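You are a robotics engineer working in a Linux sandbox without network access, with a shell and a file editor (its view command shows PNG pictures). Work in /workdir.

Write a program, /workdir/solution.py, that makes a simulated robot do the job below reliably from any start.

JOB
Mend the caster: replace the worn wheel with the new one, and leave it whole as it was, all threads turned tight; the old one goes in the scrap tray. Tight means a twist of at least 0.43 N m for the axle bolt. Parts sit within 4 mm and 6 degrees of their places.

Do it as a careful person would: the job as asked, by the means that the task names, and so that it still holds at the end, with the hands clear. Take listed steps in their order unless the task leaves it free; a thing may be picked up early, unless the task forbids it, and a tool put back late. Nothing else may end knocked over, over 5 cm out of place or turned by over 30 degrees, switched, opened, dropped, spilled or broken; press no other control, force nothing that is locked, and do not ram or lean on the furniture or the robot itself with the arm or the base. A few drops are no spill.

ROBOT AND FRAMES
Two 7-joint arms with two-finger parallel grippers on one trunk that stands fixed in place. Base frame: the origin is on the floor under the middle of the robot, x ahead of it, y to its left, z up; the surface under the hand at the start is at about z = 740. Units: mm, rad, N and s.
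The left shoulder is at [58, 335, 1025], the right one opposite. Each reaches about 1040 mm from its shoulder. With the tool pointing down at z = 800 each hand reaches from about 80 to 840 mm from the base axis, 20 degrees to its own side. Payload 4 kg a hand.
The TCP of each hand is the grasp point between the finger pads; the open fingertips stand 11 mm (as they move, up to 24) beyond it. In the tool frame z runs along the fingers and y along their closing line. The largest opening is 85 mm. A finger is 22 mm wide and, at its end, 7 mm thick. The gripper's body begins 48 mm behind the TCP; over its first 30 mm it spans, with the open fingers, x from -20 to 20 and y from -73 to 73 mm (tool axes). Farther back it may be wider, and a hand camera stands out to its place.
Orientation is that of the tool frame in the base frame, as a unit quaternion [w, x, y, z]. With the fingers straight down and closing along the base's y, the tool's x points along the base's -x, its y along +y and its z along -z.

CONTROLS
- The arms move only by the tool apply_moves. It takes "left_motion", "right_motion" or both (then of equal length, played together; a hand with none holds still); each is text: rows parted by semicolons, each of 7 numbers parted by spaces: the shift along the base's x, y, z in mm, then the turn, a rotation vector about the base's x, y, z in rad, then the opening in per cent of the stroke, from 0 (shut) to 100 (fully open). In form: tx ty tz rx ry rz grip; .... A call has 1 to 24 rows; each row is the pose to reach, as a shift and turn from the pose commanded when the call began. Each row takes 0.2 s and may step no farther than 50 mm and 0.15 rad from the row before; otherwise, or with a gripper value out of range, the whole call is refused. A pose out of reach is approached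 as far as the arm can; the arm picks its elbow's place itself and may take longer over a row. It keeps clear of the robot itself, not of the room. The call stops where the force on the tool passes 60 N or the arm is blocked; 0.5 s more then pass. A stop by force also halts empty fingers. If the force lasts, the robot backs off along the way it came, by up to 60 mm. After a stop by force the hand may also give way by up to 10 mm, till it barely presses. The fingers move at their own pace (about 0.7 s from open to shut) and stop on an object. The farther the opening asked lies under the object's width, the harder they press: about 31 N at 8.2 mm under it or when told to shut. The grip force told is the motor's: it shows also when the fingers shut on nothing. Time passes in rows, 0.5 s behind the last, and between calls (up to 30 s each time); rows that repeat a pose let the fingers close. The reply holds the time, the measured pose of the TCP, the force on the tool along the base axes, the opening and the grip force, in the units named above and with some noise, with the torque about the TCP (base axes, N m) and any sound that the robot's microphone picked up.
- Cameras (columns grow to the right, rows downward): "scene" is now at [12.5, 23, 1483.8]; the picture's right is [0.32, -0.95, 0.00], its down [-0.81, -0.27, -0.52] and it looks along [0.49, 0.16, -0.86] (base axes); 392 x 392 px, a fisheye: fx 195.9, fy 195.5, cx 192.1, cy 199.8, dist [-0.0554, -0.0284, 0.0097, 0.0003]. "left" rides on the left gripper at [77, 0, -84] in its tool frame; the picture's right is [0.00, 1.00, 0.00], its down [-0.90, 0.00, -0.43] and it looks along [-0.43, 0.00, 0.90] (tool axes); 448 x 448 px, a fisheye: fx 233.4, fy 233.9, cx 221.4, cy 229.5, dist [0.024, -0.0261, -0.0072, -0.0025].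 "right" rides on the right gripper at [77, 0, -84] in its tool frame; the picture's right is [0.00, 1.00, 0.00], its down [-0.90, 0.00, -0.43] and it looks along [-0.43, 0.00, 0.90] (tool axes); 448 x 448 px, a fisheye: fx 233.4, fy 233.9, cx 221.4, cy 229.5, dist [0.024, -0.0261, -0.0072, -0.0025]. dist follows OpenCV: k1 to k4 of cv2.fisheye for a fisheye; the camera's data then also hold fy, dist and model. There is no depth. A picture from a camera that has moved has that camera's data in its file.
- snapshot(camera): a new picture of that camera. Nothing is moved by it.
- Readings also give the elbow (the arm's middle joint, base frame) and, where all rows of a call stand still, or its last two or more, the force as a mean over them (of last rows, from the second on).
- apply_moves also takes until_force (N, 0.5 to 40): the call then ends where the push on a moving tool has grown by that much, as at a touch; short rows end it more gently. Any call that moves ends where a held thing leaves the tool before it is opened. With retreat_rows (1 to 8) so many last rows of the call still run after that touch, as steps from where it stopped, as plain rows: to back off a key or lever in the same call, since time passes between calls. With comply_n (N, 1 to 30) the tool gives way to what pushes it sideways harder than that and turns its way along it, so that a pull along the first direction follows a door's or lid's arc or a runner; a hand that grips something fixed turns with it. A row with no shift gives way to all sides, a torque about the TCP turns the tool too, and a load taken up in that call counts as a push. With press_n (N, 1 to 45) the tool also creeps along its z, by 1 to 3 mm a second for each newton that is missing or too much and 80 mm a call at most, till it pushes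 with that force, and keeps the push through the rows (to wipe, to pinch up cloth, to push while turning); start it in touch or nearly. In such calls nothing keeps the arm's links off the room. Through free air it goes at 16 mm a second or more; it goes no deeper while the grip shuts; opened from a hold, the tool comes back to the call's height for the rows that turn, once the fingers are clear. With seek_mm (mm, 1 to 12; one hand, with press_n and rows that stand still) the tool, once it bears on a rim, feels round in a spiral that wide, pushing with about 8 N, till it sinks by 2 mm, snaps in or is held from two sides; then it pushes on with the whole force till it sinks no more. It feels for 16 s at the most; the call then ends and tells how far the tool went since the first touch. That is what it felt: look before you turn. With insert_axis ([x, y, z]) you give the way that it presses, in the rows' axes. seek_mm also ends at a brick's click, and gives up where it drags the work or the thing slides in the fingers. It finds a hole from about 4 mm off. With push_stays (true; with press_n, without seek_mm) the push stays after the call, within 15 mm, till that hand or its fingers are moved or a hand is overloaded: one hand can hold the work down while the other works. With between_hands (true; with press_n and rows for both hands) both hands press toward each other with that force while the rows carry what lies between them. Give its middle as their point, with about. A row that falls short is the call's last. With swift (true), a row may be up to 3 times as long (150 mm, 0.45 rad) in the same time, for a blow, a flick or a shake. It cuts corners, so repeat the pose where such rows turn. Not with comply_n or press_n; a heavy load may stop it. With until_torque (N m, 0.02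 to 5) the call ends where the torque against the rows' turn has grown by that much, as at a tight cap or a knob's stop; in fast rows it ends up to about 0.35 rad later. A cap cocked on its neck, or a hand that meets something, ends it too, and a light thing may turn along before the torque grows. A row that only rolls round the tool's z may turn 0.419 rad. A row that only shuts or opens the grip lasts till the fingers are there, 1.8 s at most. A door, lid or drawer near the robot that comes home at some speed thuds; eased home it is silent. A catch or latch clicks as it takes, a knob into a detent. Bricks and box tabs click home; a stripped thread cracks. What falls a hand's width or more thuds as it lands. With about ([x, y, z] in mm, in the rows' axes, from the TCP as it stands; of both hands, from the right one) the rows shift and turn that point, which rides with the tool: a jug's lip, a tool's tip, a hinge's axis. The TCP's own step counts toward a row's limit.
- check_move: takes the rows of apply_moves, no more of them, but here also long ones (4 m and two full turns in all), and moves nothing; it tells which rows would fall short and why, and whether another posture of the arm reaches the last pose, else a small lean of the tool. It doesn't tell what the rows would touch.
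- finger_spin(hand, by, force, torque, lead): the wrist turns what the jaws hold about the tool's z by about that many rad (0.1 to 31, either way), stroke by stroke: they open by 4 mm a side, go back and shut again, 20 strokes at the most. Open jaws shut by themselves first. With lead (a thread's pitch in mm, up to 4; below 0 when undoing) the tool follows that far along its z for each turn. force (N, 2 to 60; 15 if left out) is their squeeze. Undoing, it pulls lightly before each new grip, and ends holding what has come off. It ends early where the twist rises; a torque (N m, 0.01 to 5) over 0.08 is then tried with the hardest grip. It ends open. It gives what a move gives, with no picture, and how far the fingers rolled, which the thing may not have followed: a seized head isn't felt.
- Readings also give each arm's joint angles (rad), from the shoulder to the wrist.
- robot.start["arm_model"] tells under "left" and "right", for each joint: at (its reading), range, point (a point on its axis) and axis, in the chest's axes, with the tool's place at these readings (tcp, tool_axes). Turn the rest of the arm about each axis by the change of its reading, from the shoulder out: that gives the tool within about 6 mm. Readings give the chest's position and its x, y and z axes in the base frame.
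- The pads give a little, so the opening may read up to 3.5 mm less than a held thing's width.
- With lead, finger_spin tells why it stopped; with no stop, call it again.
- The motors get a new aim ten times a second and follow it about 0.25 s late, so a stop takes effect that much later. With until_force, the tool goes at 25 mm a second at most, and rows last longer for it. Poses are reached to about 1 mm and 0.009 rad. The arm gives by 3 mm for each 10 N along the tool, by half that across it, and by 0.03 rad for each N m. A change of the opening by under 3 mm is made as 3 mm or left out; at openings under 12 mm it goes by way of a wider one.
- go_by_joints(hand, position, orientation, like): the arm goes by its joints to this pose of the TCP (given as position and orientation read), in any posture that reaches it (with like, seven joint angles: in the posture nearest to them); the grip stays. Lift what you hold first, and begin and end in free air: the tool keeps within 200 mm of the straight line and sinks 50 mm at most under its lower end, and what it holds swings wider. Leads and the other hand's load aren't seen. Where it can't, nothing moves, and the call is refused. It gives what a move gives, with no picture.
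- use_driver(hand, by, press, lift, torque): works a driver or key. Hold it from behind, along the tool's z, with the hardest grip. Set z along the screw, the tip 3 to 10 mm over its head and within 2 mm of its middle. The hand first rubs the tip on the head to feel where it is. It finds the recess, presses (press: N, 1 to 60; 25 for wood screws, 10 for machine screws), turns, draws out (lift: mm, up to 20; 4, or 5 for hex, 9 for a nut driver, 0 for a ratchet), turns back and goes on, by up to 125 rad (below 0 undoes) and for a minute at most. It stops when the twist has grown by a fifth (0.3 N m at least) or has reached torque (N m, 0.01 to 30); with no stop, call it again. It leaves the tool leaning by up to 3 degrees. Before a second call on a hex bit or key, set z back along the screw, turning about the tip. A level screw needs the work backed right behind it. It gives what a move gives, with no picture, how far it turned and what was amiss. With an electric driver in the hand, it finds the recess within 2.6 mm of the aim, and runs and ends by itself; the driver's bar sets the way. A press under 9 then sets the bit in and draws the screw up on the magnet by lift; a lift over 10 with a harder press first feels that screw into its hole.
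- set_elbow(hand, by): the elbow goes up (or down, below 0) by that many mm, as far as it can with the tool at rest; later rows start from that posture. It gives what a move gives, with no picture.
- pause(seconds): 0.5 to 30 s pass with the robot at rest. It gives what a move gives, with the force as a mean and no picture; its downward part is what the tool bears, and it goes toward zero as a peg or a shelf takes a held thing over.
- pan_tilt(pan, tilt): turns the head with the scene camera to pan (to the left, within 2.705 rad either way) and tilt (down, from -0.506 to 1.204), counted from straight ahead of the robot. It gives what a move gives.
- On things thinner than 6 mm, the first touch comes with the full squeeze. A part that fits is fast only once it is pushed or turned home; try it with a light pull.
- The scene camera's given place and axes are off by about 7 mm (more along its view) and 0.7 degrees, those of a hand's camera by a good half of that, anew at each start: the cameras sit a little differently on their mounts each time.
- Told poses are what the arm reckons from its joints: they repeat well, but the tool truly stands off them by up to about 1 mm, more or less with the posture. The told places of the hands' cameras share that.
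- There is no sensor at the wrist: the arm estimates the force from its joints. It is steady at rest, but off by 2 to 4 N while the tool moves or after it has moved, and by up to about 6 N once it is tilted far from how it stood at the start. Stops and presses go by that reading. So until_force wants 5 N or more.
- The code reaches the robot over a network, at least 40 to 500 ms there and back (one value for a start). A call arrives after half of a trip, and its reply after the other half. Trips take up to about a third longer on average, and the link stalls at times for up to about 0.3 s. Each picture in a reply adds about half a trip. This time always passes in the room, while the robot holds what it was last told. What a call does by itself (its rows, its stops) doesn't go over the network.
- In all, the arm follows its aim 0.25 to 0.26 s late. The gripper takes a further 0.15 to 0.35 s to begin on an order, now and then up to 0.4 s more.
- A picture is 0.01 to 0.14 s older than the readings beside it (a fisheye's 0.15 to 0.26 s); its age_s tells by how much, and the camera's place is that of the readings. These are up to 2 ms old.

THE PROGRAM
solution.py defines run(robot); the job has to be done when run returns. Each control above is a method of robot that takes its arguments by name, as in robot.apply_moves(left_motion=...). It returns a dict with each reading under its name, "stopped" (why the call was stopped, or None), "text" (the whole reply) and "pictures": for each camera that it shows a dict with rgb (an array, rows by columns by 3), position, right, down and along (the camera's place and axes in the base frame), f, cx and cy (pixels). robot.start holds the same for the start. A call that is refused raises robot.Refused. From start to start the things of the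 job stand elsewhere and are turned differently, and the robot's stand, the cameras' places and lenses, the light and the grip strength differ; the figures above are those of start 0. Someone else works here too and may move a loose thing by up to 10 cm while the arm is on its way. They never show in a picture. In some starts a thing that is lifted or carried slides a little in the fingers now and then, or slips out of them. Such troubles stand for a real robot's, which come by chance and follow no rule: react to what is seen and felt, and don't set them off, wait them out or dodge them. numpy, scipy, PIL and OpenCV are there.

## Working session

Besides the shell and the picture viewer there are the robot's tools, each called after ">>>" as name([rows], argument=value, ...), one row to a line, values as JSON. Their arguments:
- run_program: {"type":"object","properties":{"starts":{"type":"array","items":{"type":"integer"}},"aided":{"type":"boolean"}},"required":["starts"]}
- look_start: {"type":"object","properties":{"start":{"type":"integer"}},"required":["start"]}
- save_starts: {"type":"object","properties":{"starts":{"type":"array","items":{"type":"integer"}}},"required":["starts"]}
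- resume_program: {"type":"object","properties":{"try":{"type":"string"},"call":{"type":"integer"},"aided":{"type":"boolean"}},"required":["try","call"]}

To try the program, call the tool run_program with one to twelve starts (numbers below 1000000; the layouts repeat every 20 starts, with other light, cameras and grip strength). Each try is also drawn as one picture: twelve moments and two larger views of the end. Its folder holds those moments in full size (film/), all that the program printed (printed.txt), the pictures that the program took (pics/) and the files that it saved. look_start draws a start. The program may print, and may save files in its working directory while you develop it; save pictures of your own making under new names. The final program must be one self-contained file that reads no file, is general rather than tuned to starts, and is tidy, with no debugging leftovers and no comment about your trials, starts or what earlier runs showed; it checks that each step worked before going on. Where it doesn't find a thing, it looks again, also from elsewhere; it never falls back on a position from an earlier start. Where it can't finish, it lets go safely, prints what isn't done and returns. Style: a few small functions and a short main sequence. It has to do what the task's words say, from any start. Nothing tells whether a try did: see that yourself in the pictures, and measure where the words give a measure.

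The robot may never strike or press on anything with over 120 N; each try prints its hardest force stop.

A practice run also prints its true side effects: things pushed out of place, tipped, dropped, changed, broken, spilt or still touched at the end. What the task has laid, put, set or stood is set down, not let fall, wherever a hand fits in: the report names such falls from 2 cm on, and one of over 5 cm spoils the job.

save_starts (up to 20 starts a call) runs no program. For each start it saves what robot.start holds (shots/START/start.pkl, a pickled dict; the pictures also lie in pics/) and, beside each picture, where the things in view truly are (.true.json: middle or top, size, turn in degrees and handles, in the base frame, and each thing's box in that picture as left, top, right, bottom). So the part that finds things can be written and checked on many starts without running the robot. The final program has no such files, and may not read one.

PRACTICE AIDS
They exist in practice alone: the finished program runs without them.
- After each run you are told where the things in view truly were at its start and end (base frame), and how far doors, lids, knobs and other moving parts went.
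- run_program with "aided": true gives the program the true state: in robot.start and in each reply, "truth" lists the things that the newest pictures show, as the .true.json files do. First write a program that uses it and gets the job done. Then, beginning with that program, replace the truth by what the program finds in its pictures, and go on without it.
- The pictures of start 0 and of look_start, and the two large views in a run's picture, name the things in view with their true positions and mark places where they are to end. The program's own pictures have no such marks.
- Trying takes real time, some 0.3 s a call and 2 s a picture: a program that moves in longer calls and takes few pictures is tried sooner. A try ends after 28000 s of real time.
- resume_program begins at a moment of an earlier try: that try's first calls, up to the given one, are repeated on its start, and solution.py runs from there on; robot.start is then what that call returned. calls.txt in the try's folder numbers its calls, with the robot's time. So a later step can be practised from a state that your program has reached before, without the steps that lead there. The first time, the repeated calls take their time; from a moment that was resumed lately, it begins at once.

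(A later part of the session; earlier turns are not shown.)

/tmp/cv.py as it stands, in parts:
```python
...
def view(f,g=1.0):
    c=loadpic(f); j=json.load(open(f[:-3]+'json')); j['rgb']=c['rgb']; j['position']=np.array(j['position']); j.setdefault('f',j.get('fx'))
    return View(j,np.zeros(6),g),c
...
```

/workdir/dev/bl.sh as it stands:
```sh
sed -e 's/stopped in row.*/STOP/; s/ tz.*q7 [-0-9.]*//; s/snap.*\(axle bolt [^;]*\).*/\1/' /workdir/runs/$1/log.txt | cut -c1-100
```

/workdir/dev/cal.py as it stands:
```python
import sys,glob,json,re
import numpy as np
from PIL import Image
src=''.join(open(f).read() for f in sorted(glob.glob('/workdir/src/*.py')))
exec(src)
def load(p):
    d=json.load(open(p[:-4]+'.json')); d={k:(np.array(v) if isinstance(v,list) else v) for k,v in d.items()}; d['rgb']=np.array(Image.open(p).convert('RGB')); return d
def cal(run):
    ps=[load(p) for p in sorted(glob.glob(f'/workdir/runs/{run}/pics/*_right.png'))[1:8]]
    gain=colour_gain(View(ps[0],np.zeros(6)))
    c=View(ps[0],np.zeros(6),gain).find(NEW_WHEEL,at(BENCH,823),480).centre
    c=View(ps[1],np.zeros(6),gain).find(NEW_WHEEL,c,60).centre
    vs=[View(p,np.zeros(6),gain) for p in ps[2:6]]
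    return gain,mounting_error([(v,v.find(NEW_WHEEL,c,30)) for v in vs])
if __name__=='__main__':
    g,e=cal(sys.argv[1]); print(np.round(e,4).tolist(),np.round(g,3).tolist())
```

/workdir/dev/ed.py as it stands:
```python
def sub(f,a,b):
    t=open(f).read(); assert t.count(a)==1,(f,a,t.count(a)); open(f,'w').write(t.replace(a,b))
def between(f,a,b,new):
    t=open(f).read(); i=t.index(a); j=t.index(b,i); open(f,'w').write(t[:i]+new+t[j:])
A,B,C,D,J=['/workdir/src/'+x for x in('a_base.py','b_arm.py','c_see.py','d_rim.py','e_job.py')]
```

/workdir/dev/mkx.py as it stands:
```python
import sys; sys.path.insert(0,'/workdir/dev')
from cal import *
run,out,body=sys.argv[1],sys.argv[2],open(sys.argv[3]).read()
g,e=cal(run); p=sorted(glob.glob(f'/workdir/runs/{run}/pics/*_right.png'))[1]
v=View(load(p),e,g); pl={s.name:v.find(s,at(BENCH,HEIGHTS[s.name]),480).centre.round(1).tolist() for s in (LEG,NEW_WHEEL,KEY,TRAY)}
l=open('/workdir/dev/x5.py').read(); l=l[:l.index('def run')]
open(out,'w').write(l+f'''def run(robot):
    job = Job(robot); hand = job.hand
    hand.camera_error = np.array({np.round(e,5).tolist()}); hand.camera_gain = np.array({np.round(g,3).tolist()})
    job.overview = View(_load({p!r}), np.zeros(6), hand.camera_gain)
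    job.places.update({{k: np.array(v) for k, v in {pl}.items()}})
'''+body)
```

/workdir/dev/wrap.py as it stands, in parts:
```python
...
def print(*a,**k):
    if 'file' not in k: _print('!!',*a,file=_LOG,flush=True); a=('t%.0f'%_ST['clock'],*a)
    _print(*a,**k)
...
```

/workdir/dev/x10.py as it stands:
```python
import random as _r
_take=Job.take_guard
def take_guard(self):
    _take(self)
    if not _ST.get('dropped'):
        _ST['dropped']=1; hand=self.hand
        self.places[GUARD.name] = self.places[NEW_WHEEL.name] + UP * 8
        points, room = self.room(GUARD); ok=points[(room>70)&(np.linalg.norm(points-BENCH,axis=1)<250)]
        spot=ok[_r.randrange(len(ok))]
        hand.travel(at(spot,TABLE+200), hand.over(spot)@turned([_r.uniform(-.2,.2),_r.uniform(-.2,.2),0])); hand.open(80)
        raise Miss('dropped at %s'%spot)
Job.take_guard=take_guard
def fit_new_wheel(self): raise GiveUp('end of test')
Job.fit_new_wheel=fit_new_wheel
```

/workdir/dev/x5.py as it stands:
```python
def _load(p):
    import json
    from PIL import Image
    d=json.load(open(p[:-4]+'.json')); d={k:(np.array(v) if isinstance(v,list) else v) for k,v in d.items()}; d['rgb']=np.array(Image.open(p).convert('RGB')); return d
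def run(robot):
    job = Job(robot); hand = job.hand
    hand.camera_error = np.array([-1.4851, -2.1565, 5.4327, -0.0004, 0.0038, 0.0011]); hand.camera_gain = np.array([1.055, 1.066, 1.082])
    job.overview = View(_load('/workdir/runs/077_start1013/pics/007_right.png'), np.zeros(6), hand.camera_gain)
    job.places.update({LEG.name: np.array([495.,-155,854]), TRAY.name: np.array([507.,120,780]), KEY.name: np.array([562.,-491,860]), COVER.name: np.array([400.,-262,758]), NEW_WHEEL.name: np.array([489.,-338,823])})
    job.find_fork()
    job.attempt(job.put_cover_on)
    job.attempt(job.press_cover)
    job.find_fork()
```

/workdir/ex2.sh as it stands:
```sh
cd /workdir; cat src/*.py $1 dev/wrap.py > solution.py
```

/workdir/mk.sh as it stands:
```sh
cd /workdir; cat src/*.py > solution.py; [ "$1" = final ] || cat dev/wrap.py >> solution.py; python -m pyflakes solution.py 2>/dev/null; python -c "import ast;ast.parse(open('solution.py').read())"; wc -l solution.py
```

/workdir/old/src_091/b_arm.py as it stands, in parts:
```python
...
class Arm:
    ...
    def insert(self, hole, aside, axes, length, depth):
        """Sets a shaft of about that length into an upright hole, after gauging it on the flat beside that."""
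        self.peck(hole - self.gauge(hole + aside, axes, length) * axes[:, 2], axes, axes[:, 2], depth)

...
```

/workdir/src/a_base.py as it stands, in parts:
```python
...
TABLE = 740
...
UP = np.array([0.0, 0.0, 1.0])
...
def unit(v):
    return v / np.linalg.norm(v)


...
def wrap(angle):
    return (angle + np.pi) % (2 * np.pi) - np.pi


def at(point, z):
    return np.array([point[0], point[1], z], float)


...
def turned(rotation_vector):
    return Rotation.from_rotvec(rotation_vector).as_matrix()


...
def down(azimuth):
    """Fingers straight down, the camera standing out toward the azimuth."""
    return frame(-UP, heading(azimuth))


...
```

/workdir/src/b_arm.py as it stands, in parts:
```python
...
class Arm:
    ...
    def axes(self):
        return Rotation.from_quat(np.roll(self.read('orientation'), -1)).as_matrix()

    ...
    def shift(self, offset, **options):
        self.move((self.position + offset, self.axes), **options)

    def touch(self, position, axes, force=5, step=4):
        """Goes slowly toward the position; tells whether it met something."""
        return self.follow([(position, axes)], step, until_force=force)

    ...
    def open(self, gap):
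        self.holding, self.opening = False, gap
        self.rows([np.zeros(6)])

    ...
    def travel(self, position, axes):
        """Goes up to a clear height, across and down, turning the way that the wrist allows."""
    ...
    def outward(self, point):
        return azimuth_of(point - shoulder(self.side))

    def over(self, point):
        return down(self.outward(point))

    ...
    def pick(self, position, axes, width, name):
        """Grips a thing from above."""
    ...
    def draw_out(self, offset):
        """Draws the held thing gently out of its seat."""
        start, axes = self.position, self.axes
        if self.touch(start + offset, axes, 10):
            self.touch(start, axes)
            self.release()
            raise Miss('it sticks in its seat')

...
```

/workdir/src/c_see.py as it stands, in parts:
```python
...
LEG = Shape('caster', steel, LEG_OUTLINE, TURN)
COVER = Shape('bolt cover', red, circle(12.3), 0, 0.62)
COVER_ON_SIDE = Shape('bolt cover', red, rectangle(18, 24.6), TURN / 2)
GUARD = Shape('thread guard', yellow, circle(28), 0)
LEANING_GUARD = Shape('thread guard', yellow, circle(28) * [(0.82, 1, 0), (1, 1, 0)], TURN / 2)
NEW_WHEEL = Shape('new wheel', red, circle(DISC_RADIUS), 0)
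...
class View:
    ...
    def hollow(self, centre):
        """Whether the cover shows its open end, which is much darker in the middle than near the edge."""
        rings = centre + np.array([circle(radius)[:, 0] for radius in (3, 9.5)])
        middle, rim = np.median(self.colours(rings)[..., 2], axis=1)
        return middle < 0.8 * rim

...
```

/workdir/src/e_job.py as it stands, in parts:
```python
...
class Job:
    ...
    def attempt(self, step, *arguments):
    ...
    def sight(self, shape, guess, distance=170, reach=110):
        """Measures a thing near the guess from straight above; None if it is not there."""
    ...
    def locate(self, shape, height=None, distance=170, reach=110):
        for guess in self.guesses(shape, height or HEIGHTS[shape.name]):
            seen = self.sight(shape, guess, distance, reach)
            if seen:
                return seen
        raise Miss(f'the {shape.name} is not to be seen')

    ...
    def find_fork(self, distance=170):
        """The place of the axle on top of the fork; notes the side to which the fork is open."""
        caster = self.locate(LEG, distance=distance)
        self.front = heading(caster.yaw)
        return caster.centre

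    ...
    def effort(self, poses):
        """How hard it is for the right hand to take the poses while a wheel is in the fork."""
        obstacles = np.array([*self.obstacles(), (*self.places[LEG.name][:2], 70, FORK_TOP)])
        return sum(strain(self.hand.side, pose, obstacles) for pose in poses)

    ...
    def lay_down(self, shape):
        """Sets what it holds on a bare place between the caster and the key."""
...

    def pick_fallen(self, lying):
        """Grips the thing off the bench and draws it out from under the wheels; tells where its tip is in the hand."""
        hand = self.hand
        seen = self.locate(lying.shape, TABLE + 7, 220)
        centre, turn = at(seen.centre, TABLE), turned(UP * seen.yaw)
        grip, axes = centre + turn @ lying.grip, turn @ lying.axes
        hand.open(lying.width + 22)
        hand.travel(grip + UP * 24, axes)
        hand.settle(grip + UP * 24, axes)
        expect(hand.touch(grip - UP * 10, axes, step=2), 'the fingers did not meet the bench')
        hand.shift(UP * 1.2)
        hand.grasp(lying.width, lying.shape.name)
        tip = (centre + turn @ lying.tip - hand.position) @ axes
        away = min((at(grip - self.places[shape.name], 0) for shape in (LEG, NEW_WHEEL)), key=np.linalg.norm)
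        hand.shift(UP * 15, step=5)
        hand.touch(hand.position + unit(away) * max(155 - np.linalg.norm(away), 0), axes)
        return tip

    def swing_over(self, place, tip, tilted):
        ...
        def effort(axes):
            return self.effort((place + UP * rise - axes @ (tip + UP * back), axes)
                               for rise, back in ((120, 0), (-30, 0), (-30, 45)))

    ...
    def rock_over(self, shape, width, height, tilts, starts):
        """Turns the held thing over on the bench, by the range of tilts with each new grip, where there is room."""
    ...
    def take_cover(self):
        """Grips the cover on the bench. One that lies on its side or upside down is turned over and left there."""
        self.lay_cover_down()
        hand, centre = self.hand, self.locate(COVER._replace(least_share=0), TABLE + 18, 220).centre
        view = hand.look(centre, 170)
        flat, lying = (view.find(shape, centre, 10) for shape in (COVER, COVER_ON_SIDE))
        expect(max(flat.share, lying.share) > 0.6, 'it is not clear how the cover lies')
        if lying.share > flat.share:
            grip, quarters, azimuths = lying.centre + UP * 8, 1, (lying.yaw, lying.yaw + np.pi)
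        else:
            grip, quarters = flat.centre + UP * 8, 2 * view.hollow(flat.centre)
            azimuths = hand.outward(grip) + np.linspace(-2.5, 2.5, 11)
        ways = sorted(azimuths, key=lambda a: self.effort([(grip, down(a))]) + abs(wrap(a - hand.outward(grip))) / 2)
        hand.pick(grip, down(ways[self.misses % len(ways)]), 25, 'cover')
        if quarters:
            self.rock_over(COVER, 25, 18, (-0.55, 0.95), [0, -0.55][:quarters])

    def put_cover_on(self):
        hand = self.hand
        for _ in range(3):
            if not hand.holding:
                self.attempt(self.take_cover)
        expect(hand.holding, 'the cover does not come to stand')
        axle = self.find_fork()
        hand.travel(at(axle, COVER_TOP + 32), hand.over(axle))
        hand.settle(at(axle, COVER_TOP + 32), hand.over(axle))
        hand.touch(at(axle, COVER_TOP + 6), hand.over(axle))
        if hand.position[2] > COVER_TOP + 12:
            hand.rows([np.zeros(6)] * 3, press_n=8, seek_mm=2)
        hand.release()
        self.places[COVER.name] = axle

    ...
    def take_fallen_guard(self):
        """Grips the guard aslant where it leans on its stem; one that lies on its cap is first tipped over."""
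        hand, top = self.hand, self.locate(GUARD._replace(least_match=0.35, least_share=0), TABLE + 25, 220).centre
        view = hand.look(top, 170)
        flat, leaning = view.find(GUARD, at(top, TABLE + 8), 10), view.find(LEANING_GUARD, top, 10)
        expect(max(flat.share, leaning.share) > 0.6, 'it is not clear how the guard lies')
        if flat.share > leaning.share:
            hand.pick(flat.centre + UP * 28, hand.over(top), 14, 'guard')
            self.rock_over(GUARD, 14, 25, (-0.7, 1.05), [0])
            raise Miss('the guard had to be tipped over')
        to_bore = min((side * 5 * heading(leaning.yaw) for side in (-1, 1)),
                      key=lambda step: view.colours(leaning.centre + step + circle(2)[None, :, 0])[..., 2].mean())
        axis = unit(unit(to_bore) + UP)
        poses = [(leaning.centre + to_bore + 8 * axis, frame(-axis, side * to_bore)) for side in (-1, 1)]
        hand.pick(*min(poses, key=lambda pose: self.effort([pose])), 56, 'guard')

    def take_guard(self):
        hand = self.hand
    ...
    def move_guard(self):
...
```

```bash
cd /workdir && r=$(ls runs | tail -1); grep "snap\|!!" runs/$r/log.txt | grep -o "guard \[[^;]*\|!!.*" | uniq | cut -c1-70 | head -60
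```

```text
guard [469 39 754] y-84 t180
!! take_fallen_guard: the guard had to be tipped over
guard [402 -507 755] y-152 t45
guard [255 -204 932] y134 t2
guard [318 -164 817] y137 t0
!! done 0 87
guard [318 -164 817] y137 t0
guard [386 6 755] y161 t45
!! take_fallen_guard: a pose is out of reach
guard [386 6 755] y161 t45
guard [252 -202 933] y-152 t15
!! move_guard: it slipped out of the fingers
guard [325 -158 836] y-164 t62
!! take_fallen_guard: it is not clear how the guard lies
guard [325 -158 836] y-164 t62
!! take_fallen_guard: it is not clear how the guard lies
guard [325 -158 836] y-164 t62
!! take_fallen_guard: it is not clear how the guard lies
guard [325 -158 836] y-164 t62
!! take_fallen_guard: it is not clear how the guard lies
guard [325 -158 836] y-164 t62
!! take_fallen_guard: it is not clear how the guard lies
!!   self.take_guard()
!! end
```

```bash
cd /workdir && r=$(ls runs | tail -1); awk '/a pose is out of reach/{c++} c>=1' runs/$r/log.txt | grep -v "snap" | sed 's/thread guard/g/; s/tz[-0-9.]* //; s/stopped in row/ST/' | head -32 | cut -c1-100;  grep -B3 'a pose is out' runs/$r/log.txt | cut -c1-100
```

```text
!! take_fallen_guard: a pose is out of reach
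  #134 651 r  [318.4 3.7 920.8] F[-0 -2 -2] gap74.4 q7 1.05   
  #135 652 r  [318.2 3.4 980.5] F[0 0 -3] gap74.4 q7 1.24   
  #136 659 r go_by_joints [380.4 -468.5 1175.0] F[0 -2 1] gap74.4 q7 0.01   
  #137 662 r  [324.8 -48.3 901.1] F[-1 -1 0] gap74.4 q7 -0.28   
    see g [378.2 7.5 765.0] y0 g0.3 m0.58 s0.39
  #140 665 r  [326.0 -48.6 851.3] F[-1 -2 2] gap74.4 q7 -0.34   
    see g [382.8 7.2 748.0] y-0 g-1.4 m0.57 s0.22
    see g [382.7 7.6 765.0] y-14 g0.1 m0.98 s1.00
  #143 667 r  [325.8 -48.8 851.3] F[-1 -2 2] gap74.4 q7 -0.34   
  #144 671 r  [348.2 16.1 793.9] F[-1 -2 -1] gap74.4 q7 -2.54   
  #145 672 r  [349.1 17.2 796.7] F[-1 -2 -2] gap74.4 q7 -2.53   
  #146 673 r  [348.1 16.0 795.1] F[0 -2 -2] gap74.4 q7 -2.55   
  #147 675 r  [372.5 10.5 770.4] F[-2 -0 -0] gap74.4 q7 -2.58 {'until_force': 8}  
  #148 677 r  [372.3 10.5 770.6] F[-2 -0 -1] gap56.1 q7 -2.58   
  #149 682 r  [254.0 -204.7 954.1] F[1 -1 -1] gap55.5 q7 0.02   
    see new wheel [318.8 -162.7 823.0] y0 g-0.0 m1.00 s1.00
  #152 684 r  [319.0 -162.7 881.5] F[1 -2 0] gap55.5 q7 -0.01   
  #153 685 r  [319.4 -162.4 878.8] F[1 -2 0] gap55.5 q7 -0.00   
  #154 686 r  [318.1 -162.8 877.0] F[0 -1 1] gap55.5 q7 -0.01   
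  #155 689 r  [318.0 -163.1 858.1] F[1 -3 1] gap55.5 q7 -0.01 {'until_force': 5} ST 12 (right hand):
  #156 691 r  [318.0 -162.8 858.1] F[2 -2 6] gap55.5 q7 -0.01   
  #157 692 r  [318.7 -163.3 857.9] F[2 -2 4] gap55.5 q7 -0.01   
  #158 694 r  [319.0 -163.2 857.7] F[0 -3 6] gap55.5 q7 -0.01   
  #159 695 r  [318.8 -162.2 858.2] F[2 -4 5] gap55.5 q7 -0.01   
  #160 696 r  [318.2 -161.3 858.2] F[-0 -3 6] gap55.5 q7 -0.02   
  #161 698 r  [317.5 -161.7 858.1] F[1 -2 6] gap55.5 q7 -0.02   
  #162 699 r  [316.8 -163.1 858.4] F[-0 -2 5] gap55.5 q7 -0.02   
  #163 701 r  [317.3 -163.9 858.2] F[0 -1 5] gap55.5 q7 -0.01   
  #164 702 r  [317.7 -164.4 858.1] F[-0 -2 5] gap55.5 q7 -0.01   
  #165 704 r  [318.9 -164.2 857.6] F[1 -0 5] gap55.5 q7 -0.01   
  #166 705 r  [319.4 -163.9 857.5] F[1 -1 4] gap55.5 q7 -0.01   
    see thread guard [382.3 7.1 765.0] y183 g0.1 m1.00 s1.00
  #132 644 r  [325.4 -49.1 850.6] F[1 -2 0] tz0.02 gap74.4 q7 0.70   
  #133 650 r  [347.0 5.4 893.0] F[-0 -1 -0] tz0.07 gap74.4 q7 0.98   
!! take_fallen_guard: a pose is out of reach
```

```bash
cd /workdir && cat > /tmp/b.py <<'E'
    import random, types
    job.find_fork(); job.carry = types.SimpleNamespace(start=0)
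    job.places[COVER.name] = np.array([523., -260, 740]); job.places[GUARD.name] = np.array([469., 39, 740])
    def tilt():
        robot.pause(seconds=0.5); t = [t for t in robot.snapshot(camera='right')['truth'] if t['name'] == 'thread guard'][0]
        return '%.0f/%.0f %s' % (t['tilt'], np.degrees(np.arccos(-hand.axes[2, 2])), ((np.array(t['centre']) - hand.position) @ hand.axes).round(0))
    for i in range(6):
        job.attempt(job.take_fallen_guard)
        a = tilt(); hand.shift(UP * 30, step=10); b = tilt()
        spot = np.array([random.uniform(400, 480), random.uniform(-480, -330), 0])
        hand.travel(at(spot, TABLE + 90), hand.over(spot)); print(a, '|', b, '|', tilt())
        hand.travel(at(spot, TABLE + 50), hand.over(spot) @ turned([0, random.choice([-.3, .3]), 0]) @ turned([0, 0, random.uniform(-1, 1)])); hand.open(80); hand.shift(UP * 100)
        job.places[GUARD.name] = spot
E
python dev/mkx.py 101_start4015 dev/x9.py /tmp/b.py && sh ex2.sh dev/x9.py
```

```text
(no output)
```

>>> resume_program(try="101_start4015", call=181, aided=true)

```text
start 4015: the program ran to its end; ended at 664 s after 158 calls; force stops 0; side effects: none; picture: runs/103_start4015/film.png
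truly, at the start (base frame, mm): caster holder middle [538.0, -89.0, 799.0], turned -106.0 degrees; new wheel middle [318.0, -163.0, 809.0], turned -99.0 degrees; thread guard middle [485.0, -74.0, 834.0], turned -106.0 degrees; bolt cover middle [485.0, -74.0, 863.0], turned -106.0 degrees; worn wheel middle [485.0, -74.0, 826.0], turned -106.0 degrees; scrap tray top [460.0, 180.0, 744.0], turned -90.0 degrees; hex key middle [564.0, -447.0, 804.0], turned -104.0 degrees; tool block middle [586.0, -443.0, 765.0], turned -104.0 degrees; scrap tray middle [460.0, 180.0, 760.0], turned -90.0 degrees; wheel stand middle [318.0, -163.0, 770.0], turned -99.0 degrees
truly, at the end (base frame, mm): caster holder middle [538.0, -89.0, 799.0], turned -106.0 degrees; new wheel middle [318.0, -163.0, 809.0], turned -99.0 degrees; thread guard middle [418.0, -456.0, 754.0], turned 112.0 degrees; axle bolt middle [620.0, -426.0, 783.0], turned 154.0 degrees; bolt cover middle [523.0, -260.0, 749.0], turned -128.0 degrees; worn wheel middle [448.0, 178.0, 758.0], turned -75.0 degrees; scrap tray top [461.0, 180.0, 744.0], turned -90.0 degrees; hex key middle [565.0, -446.0, 804.0], turned -104.0 degrees; tool block middle [586.0, -443.0, 765.0], turned -104.0 degrees; wheel stand middle [318.0, -163.0, 770.0], turned -99.0 degrees
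t484 take_fallen_guard: the guard had to be tipped over
solution.py:1221: RuntimeWarning: invalid value encountered in arccos
  return '%.0f/%.0f %s' % (t['tilt'], np.degrees(np.arccos(-hand.axes[2, 2])), ((np.array(t['centre']) - hand.position) @ hand.axes).round(0))
t519 45/45 [ 0. -1. 22.] | 45/45 [ 1. -2. 22.] | 2/nan [-0. -0. 22.]
t556 45/45 [ 1.  2. 22.] | 45/45 [ 1.  2. 23.] | 4/0 [-0.  0. 22.]
t595 45/45 [-0. -1. 22.] | 45/45 [-0. -1. 21.] | 1/0 [-2. -0. 21.]
t612 take_fallen_guard: the fingers do not get down to the guard
t626 take_fallen_guard: the fingers do not get down to the guard
t639 take_fallen_guard: the fingers do not get down to the guard
t651 take_fallen_guard: the fingers do not get down to the guard
t663 take_fallen_guard: the fingers do not get down to the guard
t664 , in run
    try: _run(_Robot(robot))
         ~~~~^^^^^^^^^^^^^^^
  File "solution.py", line 1223, in run
    job.attempt(job.take_fallen_guard)
    ~~~~~~~~~~~^^^^^^^^^^^^^^^^^^^^^^^
  File "solution.py", line 1257, in _att
    _l('== %s %.0f'%(step.__name__,_ST['clock'])); return _attempt(self,step,*a)
                                                          ~~~~~~~~^^^^^^^^^^^^^^
  File "solution.py", line 628, in attempt
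    raise GiveUp(step.__name__)
<run_path>.GiveUp: take_fallen_guard

t664 end
```

```bash
cd /workdir && r=$(ls runs | tail -1); grep -B9 'do not get down' runs/$r/log.txt | head -22 | sed 's/thread guard/g/; s/tz[-0-9.]* //; s/stopped in row/ST/; s/snap.*ead guard/snap/' | cut -c1-120
```

```text
  #108 snap [418 -457 754] y112 t0; axle bolt [620 -426 783] y154 t0; olt cover [523 -260 749] y-128 t0; orn wheel [448 
    see g [418.4 -457.3 765.0] y0 g1.1 m0.96 s1.00
  #109 605 r  [346.7 -430.8 850.0] F[1 -2 1] gap80.1 q7 0.01   
  #111 snap [418 -457 754] y112 t0; axle bolt [620 -426 783] y154 t0; olt cover [523 -260 749] y-128 t0; orn wheel [448 
    see g [418.6 -456.3 748.0] y0 g3.8 m0.45 s1.00
    see g [415.9 -459.0 765.0] y37 g1.5 m0.63 s0.50
  #112 608 r  [346.8 -431.0 850.5] F[1 -2 1] gap32.1 q7 0.01   
  #113 610 r  [418.8 -456.7 811.3] F[-1 -2 0] gap32.1 q7 -0.01   
  #114 612 r  [418.5 -456.6 791.4] F[0 -1 1] gap32.1 q7 -0.01 {'until_force': 8} ST 8 (right hand): the force on the too
!! take_fallen_guard: the fingers do not get down to the guard
--
  #119 618 r  [346.2 -431.1 850.4] F[0 -3 0] gap32.1 q7 -0.01   
  #121 snap [418 -457 754] y112 t0; axle bolt [620 -426 783] y154 t0; olt cover [523 -260 749] y-128 t0; orn wheel [448 
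    see g [418.5 -456.3 748.0] y0 g3.7 m0.46 s1.00
    see g [415.6 -458.7 765.0] y35 g1.3 m0.64 s0.49
  #122 620 r  [346.5 -431.4 850.6] F[0 -3 1] gap32.1 q7 -0.01   
  #123 622 r  [419.3 -456.2 811.3] F[0 -1 1] gap32.1 q7 -0.00   
  #124 623 r  [417.7 -456.3 810.8] F[0 -2 1] gap32.1 q7 -0.00   
  #125 624 r  [417.8 -456.5 810.8] F[1 -2 -0] gap32.1 q7 0.01   
  #126 626 r  [419.2 -456.2 791.4] F[-1 0 0] gap32.1 q7 0.01 {'until_force': 8} ST 7 (right hand): the force on the tool
!! take_fallen_guard: the fingers do not get down to the guard
--
```

```bash
cd /workdir && python - <<'E'
import sys; sys.path.insert(0,'dev')
from ed import *
between(J,"    def take_guard(self","    def move_guard(self",'''    def take_guard(self):
        """The guard is in one of the wheels, unless it has fallen."""
        hand, place = self.hand, self.places[GUARD.name]
        if self.misses and not self.sight(GUARD, place, 210, 60):
            if self.left.holding:
                self.attempt(self.scrap_worn_wheel)
            return self.attempt(self.take_fallen_guard)
        guard = self.locate(GUARD, place[2], 210, 60).centre
        azimuth = self.carry.start + np.pi if self.left.holding else hand.outward(guard)
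        hand.pick(guard + UP * 13, down(azimuth), 56, 'guard')
        return hand.draw_out(UP * 24)

''')
E
sed -i 's/TABLE+200/TABLE+130/; s/ok=points\[(room>70)&/ok=points[(room>70)\&(points[:,0]>380)\&(points[:,1]<-100)\&/; s/axis=1)<250/axis=1)<420/' dev/x10.py; sh ex2.sh dev/x10.py; awk 'length>120' src/*.py
```

```text
(no output)
```

>>> run_program(starts=[4011,4013,4014,4016,4017,4018], aided=true)

```text
start 4011: the program ran to its end; ended at 559 s after 264 calls; force stops 0; side effects: caster guard on the floor; picture: runs/104_start4011/film.png
truly, at the start (base frame, mm): caster holder middle [615.0, 74.0, 799.0], turned -113.0 degrees; new wheel middle [518.0, -154.0, 809.0], turned -89.0 degrees; thread guard middle [565.0, 96.0, 834.0], turned -113.0 degrees; bolt cover middle [565.0, 96.0, 863.0], turned -113.0 degrees; worn wheel middle [565.0, 96.0, 826.0], turned -113.0 degrees; scrap tray top [560.0, 330.0, 744.0], turned -90.0 degrees; hex key middle [671.0, -189.0, 804.0], turned -126.0 degrees; wheel stand middle [518.0, -154.0, 770.0], turned -89.0 degrees; scrap tray middle [560.0, 330.0, 760.0], turned -90.0 degrees; tool block middle [693.0, -192.0, 765.0], turned -126.0 degrees; leaflet middle [860.0, 155.0, 873.0], turned -89.0 degrees
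truly, at the end (base frame, mm): caster holder middle [634.0, -5.0, 799.0], turned -113.0 degrees; new wheel middle [518.0, -154.0, 809.0], turned -89.0 degrees; thread guard middle [120.0, -592.0, 15.0], turned -121.0 degrees; bolt cover middle [436.0, -29.0, 749.0], turned -114.0 degrees; worn wheel middle [550.0, 298.0, 758.0], turned -69.0 degrees; scrap tray top [560.0, 329.0, 744.0], turned -90.0 degrees; wheel stand middle [518.0, -154.0, 770.0], turned -89.0 degrees; hex key middle [672.0, -188.0, 804.0], turned -126.0 degrees
t356 move_guard: it slipped out of the fingers
t422 take_fallen_guard: the thread guard is not to be seen
t457 take_fallen_guard: the thread guard is not to be seen
t491 take_fallen_guard: the thread guard is not to be seen
t526 take_fallen_guard: the thread guard is not to be seen
t559 take_fallen_guard: the thread guard is not to be seen
t559 Not done: change over, fit new wheel, centre new wheel, put bolt in, run bolt down, tighten bolt, return key, put cover on, press cover, clear away
t559 end

start 4013: the program ran to its end; ended at 495 s after 204 calls; force stops 0; side effects: none; picture: runs/104_start4013/film.png
truly, at the start (base frame, mm): caster holder middle [546.0, -169.0, 799.0], turned -105.0 degrees; new wheel middle [485.0, -338.0, 809.0], turned -88.0 degrees; thread guard middle [493.0, -155.0, 834.0], turned -105.0 degrees; bolt cover middle [493.0, -155.0, 863.0], turned -105.0 degrees; worn wheel middle [493.0, -155.0, 826.0], turned -105.0 degrees; scrap tray top [510.0, 130.0, 744.0], turned -90.0 degrees; scrap tray middle [510.0, 130.0, 760.0], turned -90.0 degrees; hex key middle [558.0, -496.0, 804.0], turned -103.0 degrees; wheel stand middle [485.0, -338.0, 770.0], turned -88.0 degrees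; tool block middle [580.0, -491.0, 765.0], turned -103.0 degrees
truly, at the end (base frame, mm): caster holder middle [546.0, -169.0, 799.0], turned -105.0 degrees; new wheel middle [491.0, -334.0, 809.0], turned -90.0 degrees; thread guard middle [491.0, -334.0, 817.0], turned 15.0 degrees; axle bolt middle [614.0, -473.0, 783.0], turned 136.0 degrees; bolt cover middle [663.0, -360.0, 749.0], turned -130.0 degrees; worn wheel middle [501.0, 120.0, 758.0], turned -65.0 degrees; scrap tray top [510.0, 130.0, 744.0], turned -90.0 degrees; scrap tray middle [510.0, 130.0, 760.0], turned -90.0 degrees; leaflet middle [825.0, -60.0, 873.0], turned -101.0 degrees
t399 move_guard: dropped at [ 384. -296.  740.]
t495 Not done: fit new wheel, centre new wheel, put bolt in, run bolt down, tighten bolt, return key, put cover on, press cover, clear away
t495 end

start 4014: the program ran to its end; ended at 542 s after 227 calls; force stops 0; side effects: none; picture: runs/104_start4014/film.png
truly, at the start (base frame, mm): caster holder middle [519.0, -42.0, 799.0], turned -64.0 degrees; new wheel middle [540.0, -292.0, 809.0], turned -80.0 degrees; thread guard middle [469.0, -65.0, 834.0], turned -64.0 degrees; bolt cover middle [469.0, -65.0, 863.0], turned -64.0 degrees; worn wheel middle [469.0, -65.0, 826.0], turned -64.0 degrees; scrap tray top [460.0, 230.0, 744.0], turned -90.0 degrees; wheel stand middle [540.0, -292.0, 770.0], turned -80.0 degrees; scrap tray middle [460.0, 230.0, 760.0], turned -90.0 degrees; hex key middle [606.0, -461.0, 804.0], turned -67.0 degrees; tool block middle [620.0, -444.0, 765.0], turned -67.0 degrees; leaflet middle [777.0, 24.0, 873.0], turned -97.0 degrees
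truly, at the end (base frame, mm): caster holder middle [519.0, -42.0, 799.0], turned -64.0 degrees; new wheel middle [540.0, -292.0, 809.0], turned -80.0 degrees; thread guard middle [505.0, -472.0, 755.0], turned -95.0 degrees; axle bolt middle [638.0, -410.0, 783.0], turned -145.0 degrees; bolt cover middle [416.0, -231.0, 749.0], turned -83.0 degrees; worn wheel middle [457.0, 219.0, 758.0], turned -9.0 degrees; scrap tray top [460.0, 230.0, 744.0], turned -90.0 degrees; hex key middle [607.0, -462.0, 804.0], turned -68.0 degrees
t409 move_guard: dropped at [ 468. -460.  740.]
t470 take_fallen_guard: a pose is out of reach
t487 take_fallen_guard: a pose is out of reach
t503 take_fallen_guard: a pose is out of reach
t520 take_fallen_guard: a pose is out of reach
t536 take_fallen_guard: a pose is out of reach
t542 Not done: change over, fit new wheel, centre new wheel, put bolt in, run bolt down, tighten bolt, return key, put cover on, press cover, clear away
t542 end

start 4016: the program ran to its end; ended at 486 s after 212 calls; force stops 0; side effects: none; picture: runs/104_start4016/film.png
truly, at the start (base frame, mm): caster holder middle [492.0, -25.0, 799.0], turned -86.0 degrees; new wheel middle [502.0, -274.0, 809.0], turned -86.0 degrees; thread guard middle [437.0, -29.0, 834.0], turned -86.0 degrees; bolt cover middle [437.0, -29.0, 863.0], turned -86.0 degrees; worn wheel middle [437.0, -29.0, 826.0], turned -86.0 degrees; scrap tray top [410.0, 230.0, 744.0], turned -90.0 degrees; hex key middle [552.0, -441.0, 804.0], turned -71.0 degrees; wheel stand middle [502.0, -274.0, 770.0], turned -86.0 degrees; tool block middle [568.0, -425.0, 765.0], turned -71.0 degrees; scrap tray middle [410.0, 230.0, 760.0], turned -90.0 degrees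; leaflet middle [754.0, -103.0, 873.0], turned -87.0 degrees
truly, at the end (base frame, mm): caster holder middle [491.0, -26.0, 799.0], turned -86.0 degrees; new wheel middle [502.0, -274.0, 809.0], turned -86.0 degrees; thread guard middle [502.0, -275.0, 817.0], turned 52.0 degrees; axle bolt middle [587.0, -391.0, 783.0], turned 45.0 degrees; bolt cover middle [385.0, -203.0, 749.0], turned -103.0 degrees; worn wheel middle [406.0, 219.0, 758.0], turned -40.0 degrees; scrap tray top [410.0, 230.0, 744.0], turned -90.0 degrees; scrap tray middle [410.0, 230.0, 760.0], turned -90.0 degrees
t361 move_guard: dropped at [ 392. -412.  740.]
t437 take_fallen_guard: the guard had to be tipped over
t486 Not done: fit new wheel, centre new wheel, put bolt in, run bolt down, tighten bolt, return key, put cover on, press cover, clear away
t486 end

start 4017: the program ran to its end; ended at 670 s after 309 calls; force stops 0; side effects: none; picture: runs/104_start4017/film.png
truly, at the start (base frame, mm): caster holder middle [478.0, -25.0, 799.0], turned -138.0 degrees; new wheel middle [399.0, -252.0, 809.0], turned -84.0 degrees; thread guard middle [441.0, 16.0, 834.0], turned -138.0 degrees; bolt cover middle [441.0, 16.0, 863.0], turned -138.0 degrees; worn wheel middle [441.0, 16.0, 826.0], turned -138.0 degrees; scrap tray top [460.0, 230.0, 744.0], turned -90.0 degrees; scrap tray middle [460.0, 230.0, 760.0], turned -90.0 degrees; hex key middle [563.0, -348.0, 804.0], turned -115.0 degrees; wheel stand middle [399.0, -252.0, 770.0], turned -84.0 degrees; leaflet middle [783.0, 46.0, 873.0], turned -97.0 degrees; tool block middle [586.0, -348.0, 765.0], turned -115.0 degrees
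truly, at the end (base frame, mm): caster holder middle [477.0, -25.0, 799.0], turned -138.0 degrees; new wheel middle [432.0, -258.0, 784.0], turned -113.0 degrees; thread guard middle [391.0, -29.0, 762.0], turned 158.0 degrees; bolt cover middle [585.0, -183.0, 749.0], turned -165.0 degrees; worn wheel middle [457.0, 223.0, 758.0], turned -104.0 degrees; scrap tray top [460.0, 230.0, 744.0], turned -90.0 degrees; wheel stand middle [400.0, -231.0, 770.0], turned -83.0 degrees; scrap tray middle [460.0, 230.0, 760.0], turned -90.0 degrees; hex key middle [564.0, -348.0, 804.0], turned -115.0 degrees; leaflet middle [783.0, 46.0, 873.0], turned -97.0 degrees; tool block middle [586.0, -348.0, 765.0], turned -115.0 degrees
t388 move_guard: dropped at [ 432. -412.  740.]
t440 take_fallen_guard: it slipped out of the fingers
t497 take_fallen_guard: the guard had to be tipped over
t554 move_guard: the new wheel is not to be seen
t590 move_guard: the new wheel is not to be seen
t624 move_guard: the new wheel is not to be seen
t659 move_guard: the new wheel is not to be seen
t670 Not done: change over, fit new wheel, centre new wheel, put bolt in, run bolt down, tighten bolt, return key, put cover on, press cover, clear away
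t670 end

start 4018: the program ran to its end; ended at 665 s after 276 calls; force stops 0; side effects: caster guard on the floor; picture: runs/104_start4018/film.png
truly, at the start (base frame, mm): caster holder middle [657.0, -58.0, 799.0], turned -75.0 degrees; new wheel middle [712.0, -235.0, 809.0], turned -104.0 degrees; thread guard middle [604.0, -73.0, 834.0], turned -75.0 degrees; bolt cover middle [604.0, -73.0, 863.0], turned -75.0 degrees; worn wheel middle [604.0, -73.0, 826.0], turned -75.0 degrees; scrap tray top [610.0, 180.0, 744.0], turned -90.0 degrees; scrap tray middle [610.0, 180.0, 760.0], turned -90.0 degrees; wheel stand middle [712.0, -235.0, 770.0], turned -104.0 degrees; hex key middle [716.0, -411.0, 804.0], turned -92.0 degrees
truly, at the end (base frame, mm): caster holder middle [657.0, -58.0, 799.0], turned -75.0 degrees; new wheel middle [712.0, -235.0, 809.0], turned -104.0 degrees; thread guard middle [110.0, -171.0, 61.0], turned 19.0 degrees; axle bolt middle [768.0, -380.0, 783.0], turned -140.0 degrees; bolt cover middle [592.0, -245.0, 749.0], turned -91.0 degrees; worn wheel middle [602.0, 171.0, 758.0], turned -41.0 degrees; scrap tray top [611.0, 180.0, 744.0], turned -90.0 degrees
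t411 move_guard: dropped at [ 388. -228.  740.]
t487 take_fallen_guard: the thread guard is not to be seen
t531 take_fallen_guard: the thread guard is not to be seen
t572 take_fallen_guard: the thread guard is not to be seen
t619 take_fallen_guard: the thread guard is not to be seen
t664 take_fallen_guard: the thread guard is not to be seen
t664 Not done: change over, fit new wheel, centre new wheel, put bolt in, run bolt down, tighten bolt, return key, put cover on, press cover, clear away
t664 end
```

```bash
cd /workdir && f() { sed 's/thread guard/g/; s/tz[-0-9.]* //; s/stopped in row/ST/; s/er holder[^;]*;//; s/axle bolt[^;]*;//; s/olt cover.*//' | cut -c1-125; }; awk '/== take_fallen_guard/{c++} c>=1' runs/104_start4017/log.txt | grep -v "check" | f | awk '/snap/{if($0!~/wheel|guard/)next} 1' | awk '/new wheel is not/{exit} 1' | grep -v "see g.*s0.[0-2]" | head -75 | awk 'NR>3'; echo ==== ; grep -B5 -m1 'pose is out' runs/104_start4014/log.txt | f
```

```text
  #165 427 r  [311.2 -327.5 901.3] F[1 -1 1] gap80.5 q7 -0.03   
    see g [387.1 -331.9 765.0] y0 g-1.1 m0.72 s0.99
  #168 430 r  [310.4 -331.4 851.1] F[0 1 3] gap80.5 q7 -0.15   
    see g [387.4 -331.8 748.0] y0 g0.8 m0.90 s0.99
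    see g [387.3 -332.2 765.0] y171 g0.5 m0.75 s0.31
  #171 432 r  [310.6 -331.5 850.8] F[0 1 3] gap31.7 q7 -0.15   
  #172 434 r  [387.7 -331.6 810.3] F[2 2 1] gap31.7 q7 -0.18   
  #173 437 r  [386.5 -331.8 776.3] F[2 0 3] gap31.7 q7 -0.21 {'until_force': 8}  
  #174 438 r  [386.5 -331.7 776.5] F[2 1 2] gap14.8 q7 -0.21   
  #175 440 r  [387.2 -332.1 908.3] F[1 1 -1] gap0.0 q7 -0.09  ST 4 (right hand): the held thing left the tool; the commanded 
!! take_fallen_guard: it slipped out of the fingers
  #176 441 r  [387.3 -331.8 908.3] F[1 1 -0] gap16.0 q7 -0.09   
  #177 442 r  [387.3 -332.5 948.5] F[-1 0 2] gap16.0 q7 -0.05   
  #178 446 r  [244.1 -70.4 901.1] F[1 2 2] gap16.0 q7 -0.26   
  #180 snap  new wheel [431 -261 784] y-112 t46; ead guard [390 -336 754] y-126 t180; 
  #181 451 r  [401.9 -119.3 1146.3] F[-1 2 2] gap16.0 q7 -0.65   
  #183 snap  new wheel [431 -261 784] y-112 t46; ead guard [390 -336 754] y-126 t180;  
    see g [391.7 -328.9 765.0] y0 g1.1 m0.57 s0.71
  #184 456 r  [315.5 -329.8 901.3] F[0 -1 1] gap16.0 q7 -0.04   
  #186 snap  new wheel [431 -261 784] y-112 t46; ead guard [390 -336 754] y-126 t180; 
    see g [390.2 -336.3 765.0] y0 g-1.2 m0.72 s1.00
  #187 459 r  [312.9 -334.5 850.7] F[2 1 2] gap16.0 q7 -0.11   
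  #189 snap  new wheel [431 -261 784] y-112 t46; ead guard [390 -336 754] y-126 t180; 
    see g [390.3 -336.8 748.0] y0 g0.6 m0.90 s1.00
  #190 462 r  [312.9 -335.0 850.9] F[1 1 3] gap32.0 q7 -0.11   
  #191 464 r  [389.9 -336.6 810.2] F[1 -1 3] gap32.0 q7 -0.17   
  #192 465 r  [391.2 -337.1 811.8] F[1 -1 3] gap32.0 q7 -0.17   
  #193 466 r  [389.8 -336.9 810.6] F[1 0 3] gap32.0 q7 -0.17   
  #194 468 r  [389.9 -336.5 777.1] F[-1 -1 4] gap32.0 q7 -0.19 {'until_force': 8}  
  #195 470 r  [390.7 -336.8 776.7] F[-0 0 2] gap14.4 q7 -0.19   
  #196 475 r  [287.0 -7.5 798.2] F[2 -1 2] gap14.4 q7 0.21   
  #197 479 r  [288.6 -8.3 776.5] F[0 1 2] gap14.4 q7 0.17 {'until_force': 5} ST 14 (right hand): the force on the tool change
  #198 480 r  [288.6 -8.2 776.5] F[0 2 1] gap23.2 q7 0.18   
  #199 484 r  [288.5 -18.6 771.1] F[0 1 -1] gap23.2 q7 0.59   
  #200 485 r  [288.7 -18.3 771.1] F[0 0 -0] gap14.4 q7 0.59   
  #201 490 r  [286.9 -0.0 790.5] F[1 2 1] gap14.4 q7 0.07   
  #202 493 r  [287.3 0.3 772.4] F[-0 2 2] gap14.4 q7 0.06 {'until_force': 5} ST 12 (right hand): the force on the tool change
  #203 494 r  [287.3 0.3 772.4] F[-0 2 1] gap30.8 q7 0.06   
  #204 495 r  [283.9 24.7 803.4] F[2 1 -0] gap30.8 q7 0.10   
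  #205 497 r  [287.6 -7.1 901.9] F[0 1 1] gap30.8 q7 0.32   
!! take_fallen_guard: the guard had to be tipped over
  #206 498 r  [287.6 -7.4 941.8] F[2 1 0] gap30.8 q7 0.38   
  #207 500 r  [243.0 -70.2 900.8] F[-0 -0 3] gap30.8 q7 -0.27   
  #209 snap  new wheel [432 -258 784] y-113 t45; ead guard [284 -20 755] y43 t46; 
    see g [285.1 -31.8 765.0] y0 g1.1 m0.57 s0.32
  #210 503 r  [239.1 -93.5 901.1] F[1 0 1] gap30.8 q7 -0.23   
  #212 snap  new wheel [432 -258 784] y-113 t45; ead guard [284 -20 755] y43 t46; 
    see g [285.0 -28.7 765.0] y0 g0.0 m0.64 s0.44
  #213 506 r  [238.7 -90.3 850.4] F[2 1 2] gap30.8 q7 -0.39   
  #215 snap  new wheel [432 -258 784] y-113 t45; ead guard [284 -20 755] y43 t46; 
    see g [282.1 -24.4 748.0] y0 g-0.8 m0.68 s0.31
    see g [284.8 -24.9 765.0] y94 g0.5 m0.99 s1.00
  #216 510 r  [238.7 -90.2 850.7] F[2 1 2] gap74.3 q7 -0.39   
  #217 513 r  [287.4 -59.6 794.7] F[2 0 3] gap74.3 q7 1.25   
  #218 514 r  [287.7 -61.3 796.0] F[1 -0 2] gap74.3 q7 1.24   
  #219 515 r  [287.7 -60.1 796.1] F[1 -1 2] gap74.3 q7 1.24   
  #220 517 r  [285.3 -35.5 770.5] F[2 2 2] gap74.3 q7 1.29 {'until_force': 8}  
  #221 519 r  [285.3 -35.3 769.5] F[2 2 2] gap54.7 q7 1.29   
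  #222 524 r  [324.3 -269.4 954.0] F[0 -0 1] gap54.0 q7 0.29   
  #224 snap  new wheel [432 -258 784] y-113 t45; ead guard [324 -269 934] y-31 t1; 
    see new wheel [447.5 -278.5 823.0] y0 g5.7 m0.40 s0.31
  #225 528 r  [403.4 -120.3 1146.0] F[-0 2 -0] gap54.0 q7 -0.15   
  #227 snap  new wheel [432 -258 784] y-113 t45; ead guard [403 -120 1126] y-44 t1;  
    see new wheel [425.3 -233.8 823.0] y0 g8.8 m0.28 s0.29
  #228 532 r  [523.1 -379.7 1145.9] F[-0 1 0] gap54.0 q7 0.51   
  #230 snap  new wheel [432 -258 784] y-113 t45; ead guard [523 -380 1126] y-44 t1;  
    see new wheel [447.1 -271.3 823.0] y-0 g-1.5 m0.76 s0.60
  #231 536 r  [370.9 -282.8 953.7] F[2 1 1] gap54.0 q7 0.42   
  #233 snap  new wheel [432 -258 784] y-113 t45; ead guard [371 -283 934] y-36 t1;  
    see new wheel [444.2 -272.8 823.0] y0 g-1.0 m0.42 s0.40
  #234 541 r  [477.1 68.6 1146.0] F[0 1 -1] gap54.0 q7 0.06   
  #236 snap  new wheel [432 -258 784] y-113 t45; ead guard [477 69 1126] y-10 t1;  
====
  #178 snap  new wheel [540 -292 809] y-80 t0; ead guard [505 -472 755] y-95 t45; 
    see g [509.6 -469.2 748.0] y-0 g-1.1 m0.59 s0.24
    see g [510.4 -471.0 765.0] y8 g0.3 m1.00 s1.00
  #179 467 r  [441.9 -448.0 851.3] F[-0 1 1] gap74.4 q7 -0.13   
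  #180 470 r  [533.4 -463.7 924.9] F[0 1 2] gap74.4 q7 0.27   
!! take_fallen_guard: a pose is out of reach
```

```bash
cd /workdir && python - <<'E'
import sys; sys.path.insert(0,'dev')
from ed import *
sub(J,'''    def pick_fallen(self, lying):
        """Grips the thing off the bench and draws it out from under the wheels; tells where its tip is in the hand."""
''','''    def pick_with_room(self, grip, width, name, azimuths=None):
        """Grips a thing from above with the hand turned where it has most room; after a miss it is turned otherwise."""
        outward = self.hand.outward(grip)
        ways = sorted(azimuths or outward + np.linspace(-2.5, 2.5, 11),
                      key=lambda azimuth: self.effort([(grip, down(azimuth))]) + abs(wrap(azimuth - outward)) / 2)
        self.hand.pick(grip, down(ways[self.misses % len(ways)]), width, name)

    def draw_clear(self):
        """Lifts what it has gripped a little off the bench and draws it out from under the wheels."""
        hand = self.hand
        away = min((at(hand.position - self.places[shape.name], 0) for shape in (LEG, NEW_WHEEL)), key=np.linalg.norm)
        hand.shift(UP * 15, step=5)
        hand.touch(hand.position + unit(away) * max(155 - np.linalg.norm(away), 0), hand.axes)

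    def pick_fallen(self, lying):
        """Grips the thing off the bench; tells where its tip is in the hand."""
''')
between(J,"        away = min((at(grip - self","        return tip\n","        self.draw_clear()\n")
between(J,"        if lying.share > flat.share:","    def put_cover_on",'''        if lying.share > flat.share:
            quarters = 1
            self.pick_with_room(lying.centre + UP * 8, 25, 'cover', (lying.yaw, lying.yaw + np.pi))
        else:
            quarters = 2 * view.hollow(flat.centre)
            self.pick_with_room(flat.centre + UP * 8, 25, 'cover')
        if quarters:
            self.rock_over(COVER, 25, 18, (-0.55, 0.95), [0, -0.55][:quarters])

''')
sub(J,"            hand.pick(flat.centre + UP * 28, hand.over(top), 14, 'guard')\n","            self.pick_with_room(flat.centre + UP * 28, 14, 'guard')\n            self.draw_clear()\n")
sub(J,"key=lambda pose: self.effort([pose])), 56, 'guard')\n","key=lambda pose: self.effort([pose])), 56, 'guard')\n        self.draw_clear()\n")
E
awk 'length>120' src/*.py
cat > /tmp/b.py <<'E'
    job.find_fork(); job.places[COVER.name] = np.array([584., -184, 740]); job.places[GUARD.name] = job.places[NEW_WHEEL.name] + UP * 8
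    def move_guard():
        job.misses = 1; job.move_guard()
    job.attempt(move_guard); print('guard done')
    # cover: upside down, then righted
    job.attempt(job.take_cover); job.rock_over(COVER, 25, 18, (-0.55, 0.95), [0, -0.55]); print('flipped')
    for _ in range(3):
        if not hand.holding: job.attempt(job.take_cover); print('take', hand.holding)
    job.lay_down(COVER); job.locate(COVER, TABLE + 18, 220)
E
python dev/mkx.py 104_start4017 dev/x9.py /tmp/b.py && sh ex2.sh dev/x9.py; grep -B2 -m1 '== take_fallen_guard' runs/104_start4017/log.txt | cut -c1-70
```

```text
  #161 snap 
    see worn wheel [455.7 222.4 758.0] y0 g0.8 m0.73 s0.92
== take_fallen_guard 420
```

>>> resume_program(try="104_start4017", call=161, aided=true)

```text
start 4017: the program ran to its end; ended at 642 s after 125 calls; force stops 0; side effects: none; picture: runs/105_start4017/film.png
truly, at the start (base frame, mm): caster holder middle [478.0, -25.0, 799.0], turned -138.0 degrees; new wheel middle [399.0, -252.0, 809.0], turned -84.0 degrees; thread guard middle [441.0, 16.0, 834.0], turned -138.0 degrees; bolt cover middle [441.0, 16.0, 863.0], turned -138.0 degrees; worn wheel middle [441.0, 16.0, 826.0], turned -138.0 degrees; scrap tray top [460.0, 230.0, 744.0], turned -90.0 degrees; scrap tray middle [460.0, 230.0, 760.0], turned -90.0 degrees; hex key middle [563.0, -348.0, 804.0], turned -115.0 degrees; wheel stand middle [399.0, -252.0, 770.0], turned -84.0 degrees; leaflet middle [783.0, 46.0, 873.0], turned -97.0 degrees; tool block middle [586.0, -348.0, 765.0], turned -115.0 degrees
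truly, at the end (base frame, mm): caster holder middle [477.0, -25.0, 799.0], turned -138.0 degrees; new wheel middle [399.0, -252.0, 809.0], turned -84.0 degrees; thread guard middle [399.0, -252.0, 817.0], turned -152.0 degrees; axle bolt middle [625.0, -339.0, 783.0], turned 86.0 degrees; bolt cover middle [580.0, -184.0, 749.0], turned -131.0 degrees; worn wheel middle [457.0, 223.0, 758.0], turned -104.0 degrees; scrap tray top [460.0, 230.0, 744.0], turned -90.0 degrees; hex key middle [564.0, -348.0, 804.0], turned -115.0 degrees; wheel stand middle [399.0, -252.0, 770.0], turned -84.0 degrees; tool block middle [586.0, -348.0, 765.0], turned -115.0 degrees; leaflet middle [783.0, 46.0, 873.0], turned -97.0 degrees
t477 take_fallen_guard: the guard had to be tipped over
t523 guard done
t573 flipped
t613 take False
t630 take True
t642 end
```

```bash
cd /workdir && sh mk.sh final && mkdir -p old/src_106 && cp src/*.py old/src_106/ && cp solution.py old/solution_106.py && awk 'length>120' solution.py | wc -l
```

```text
1219 solution.py
0
```

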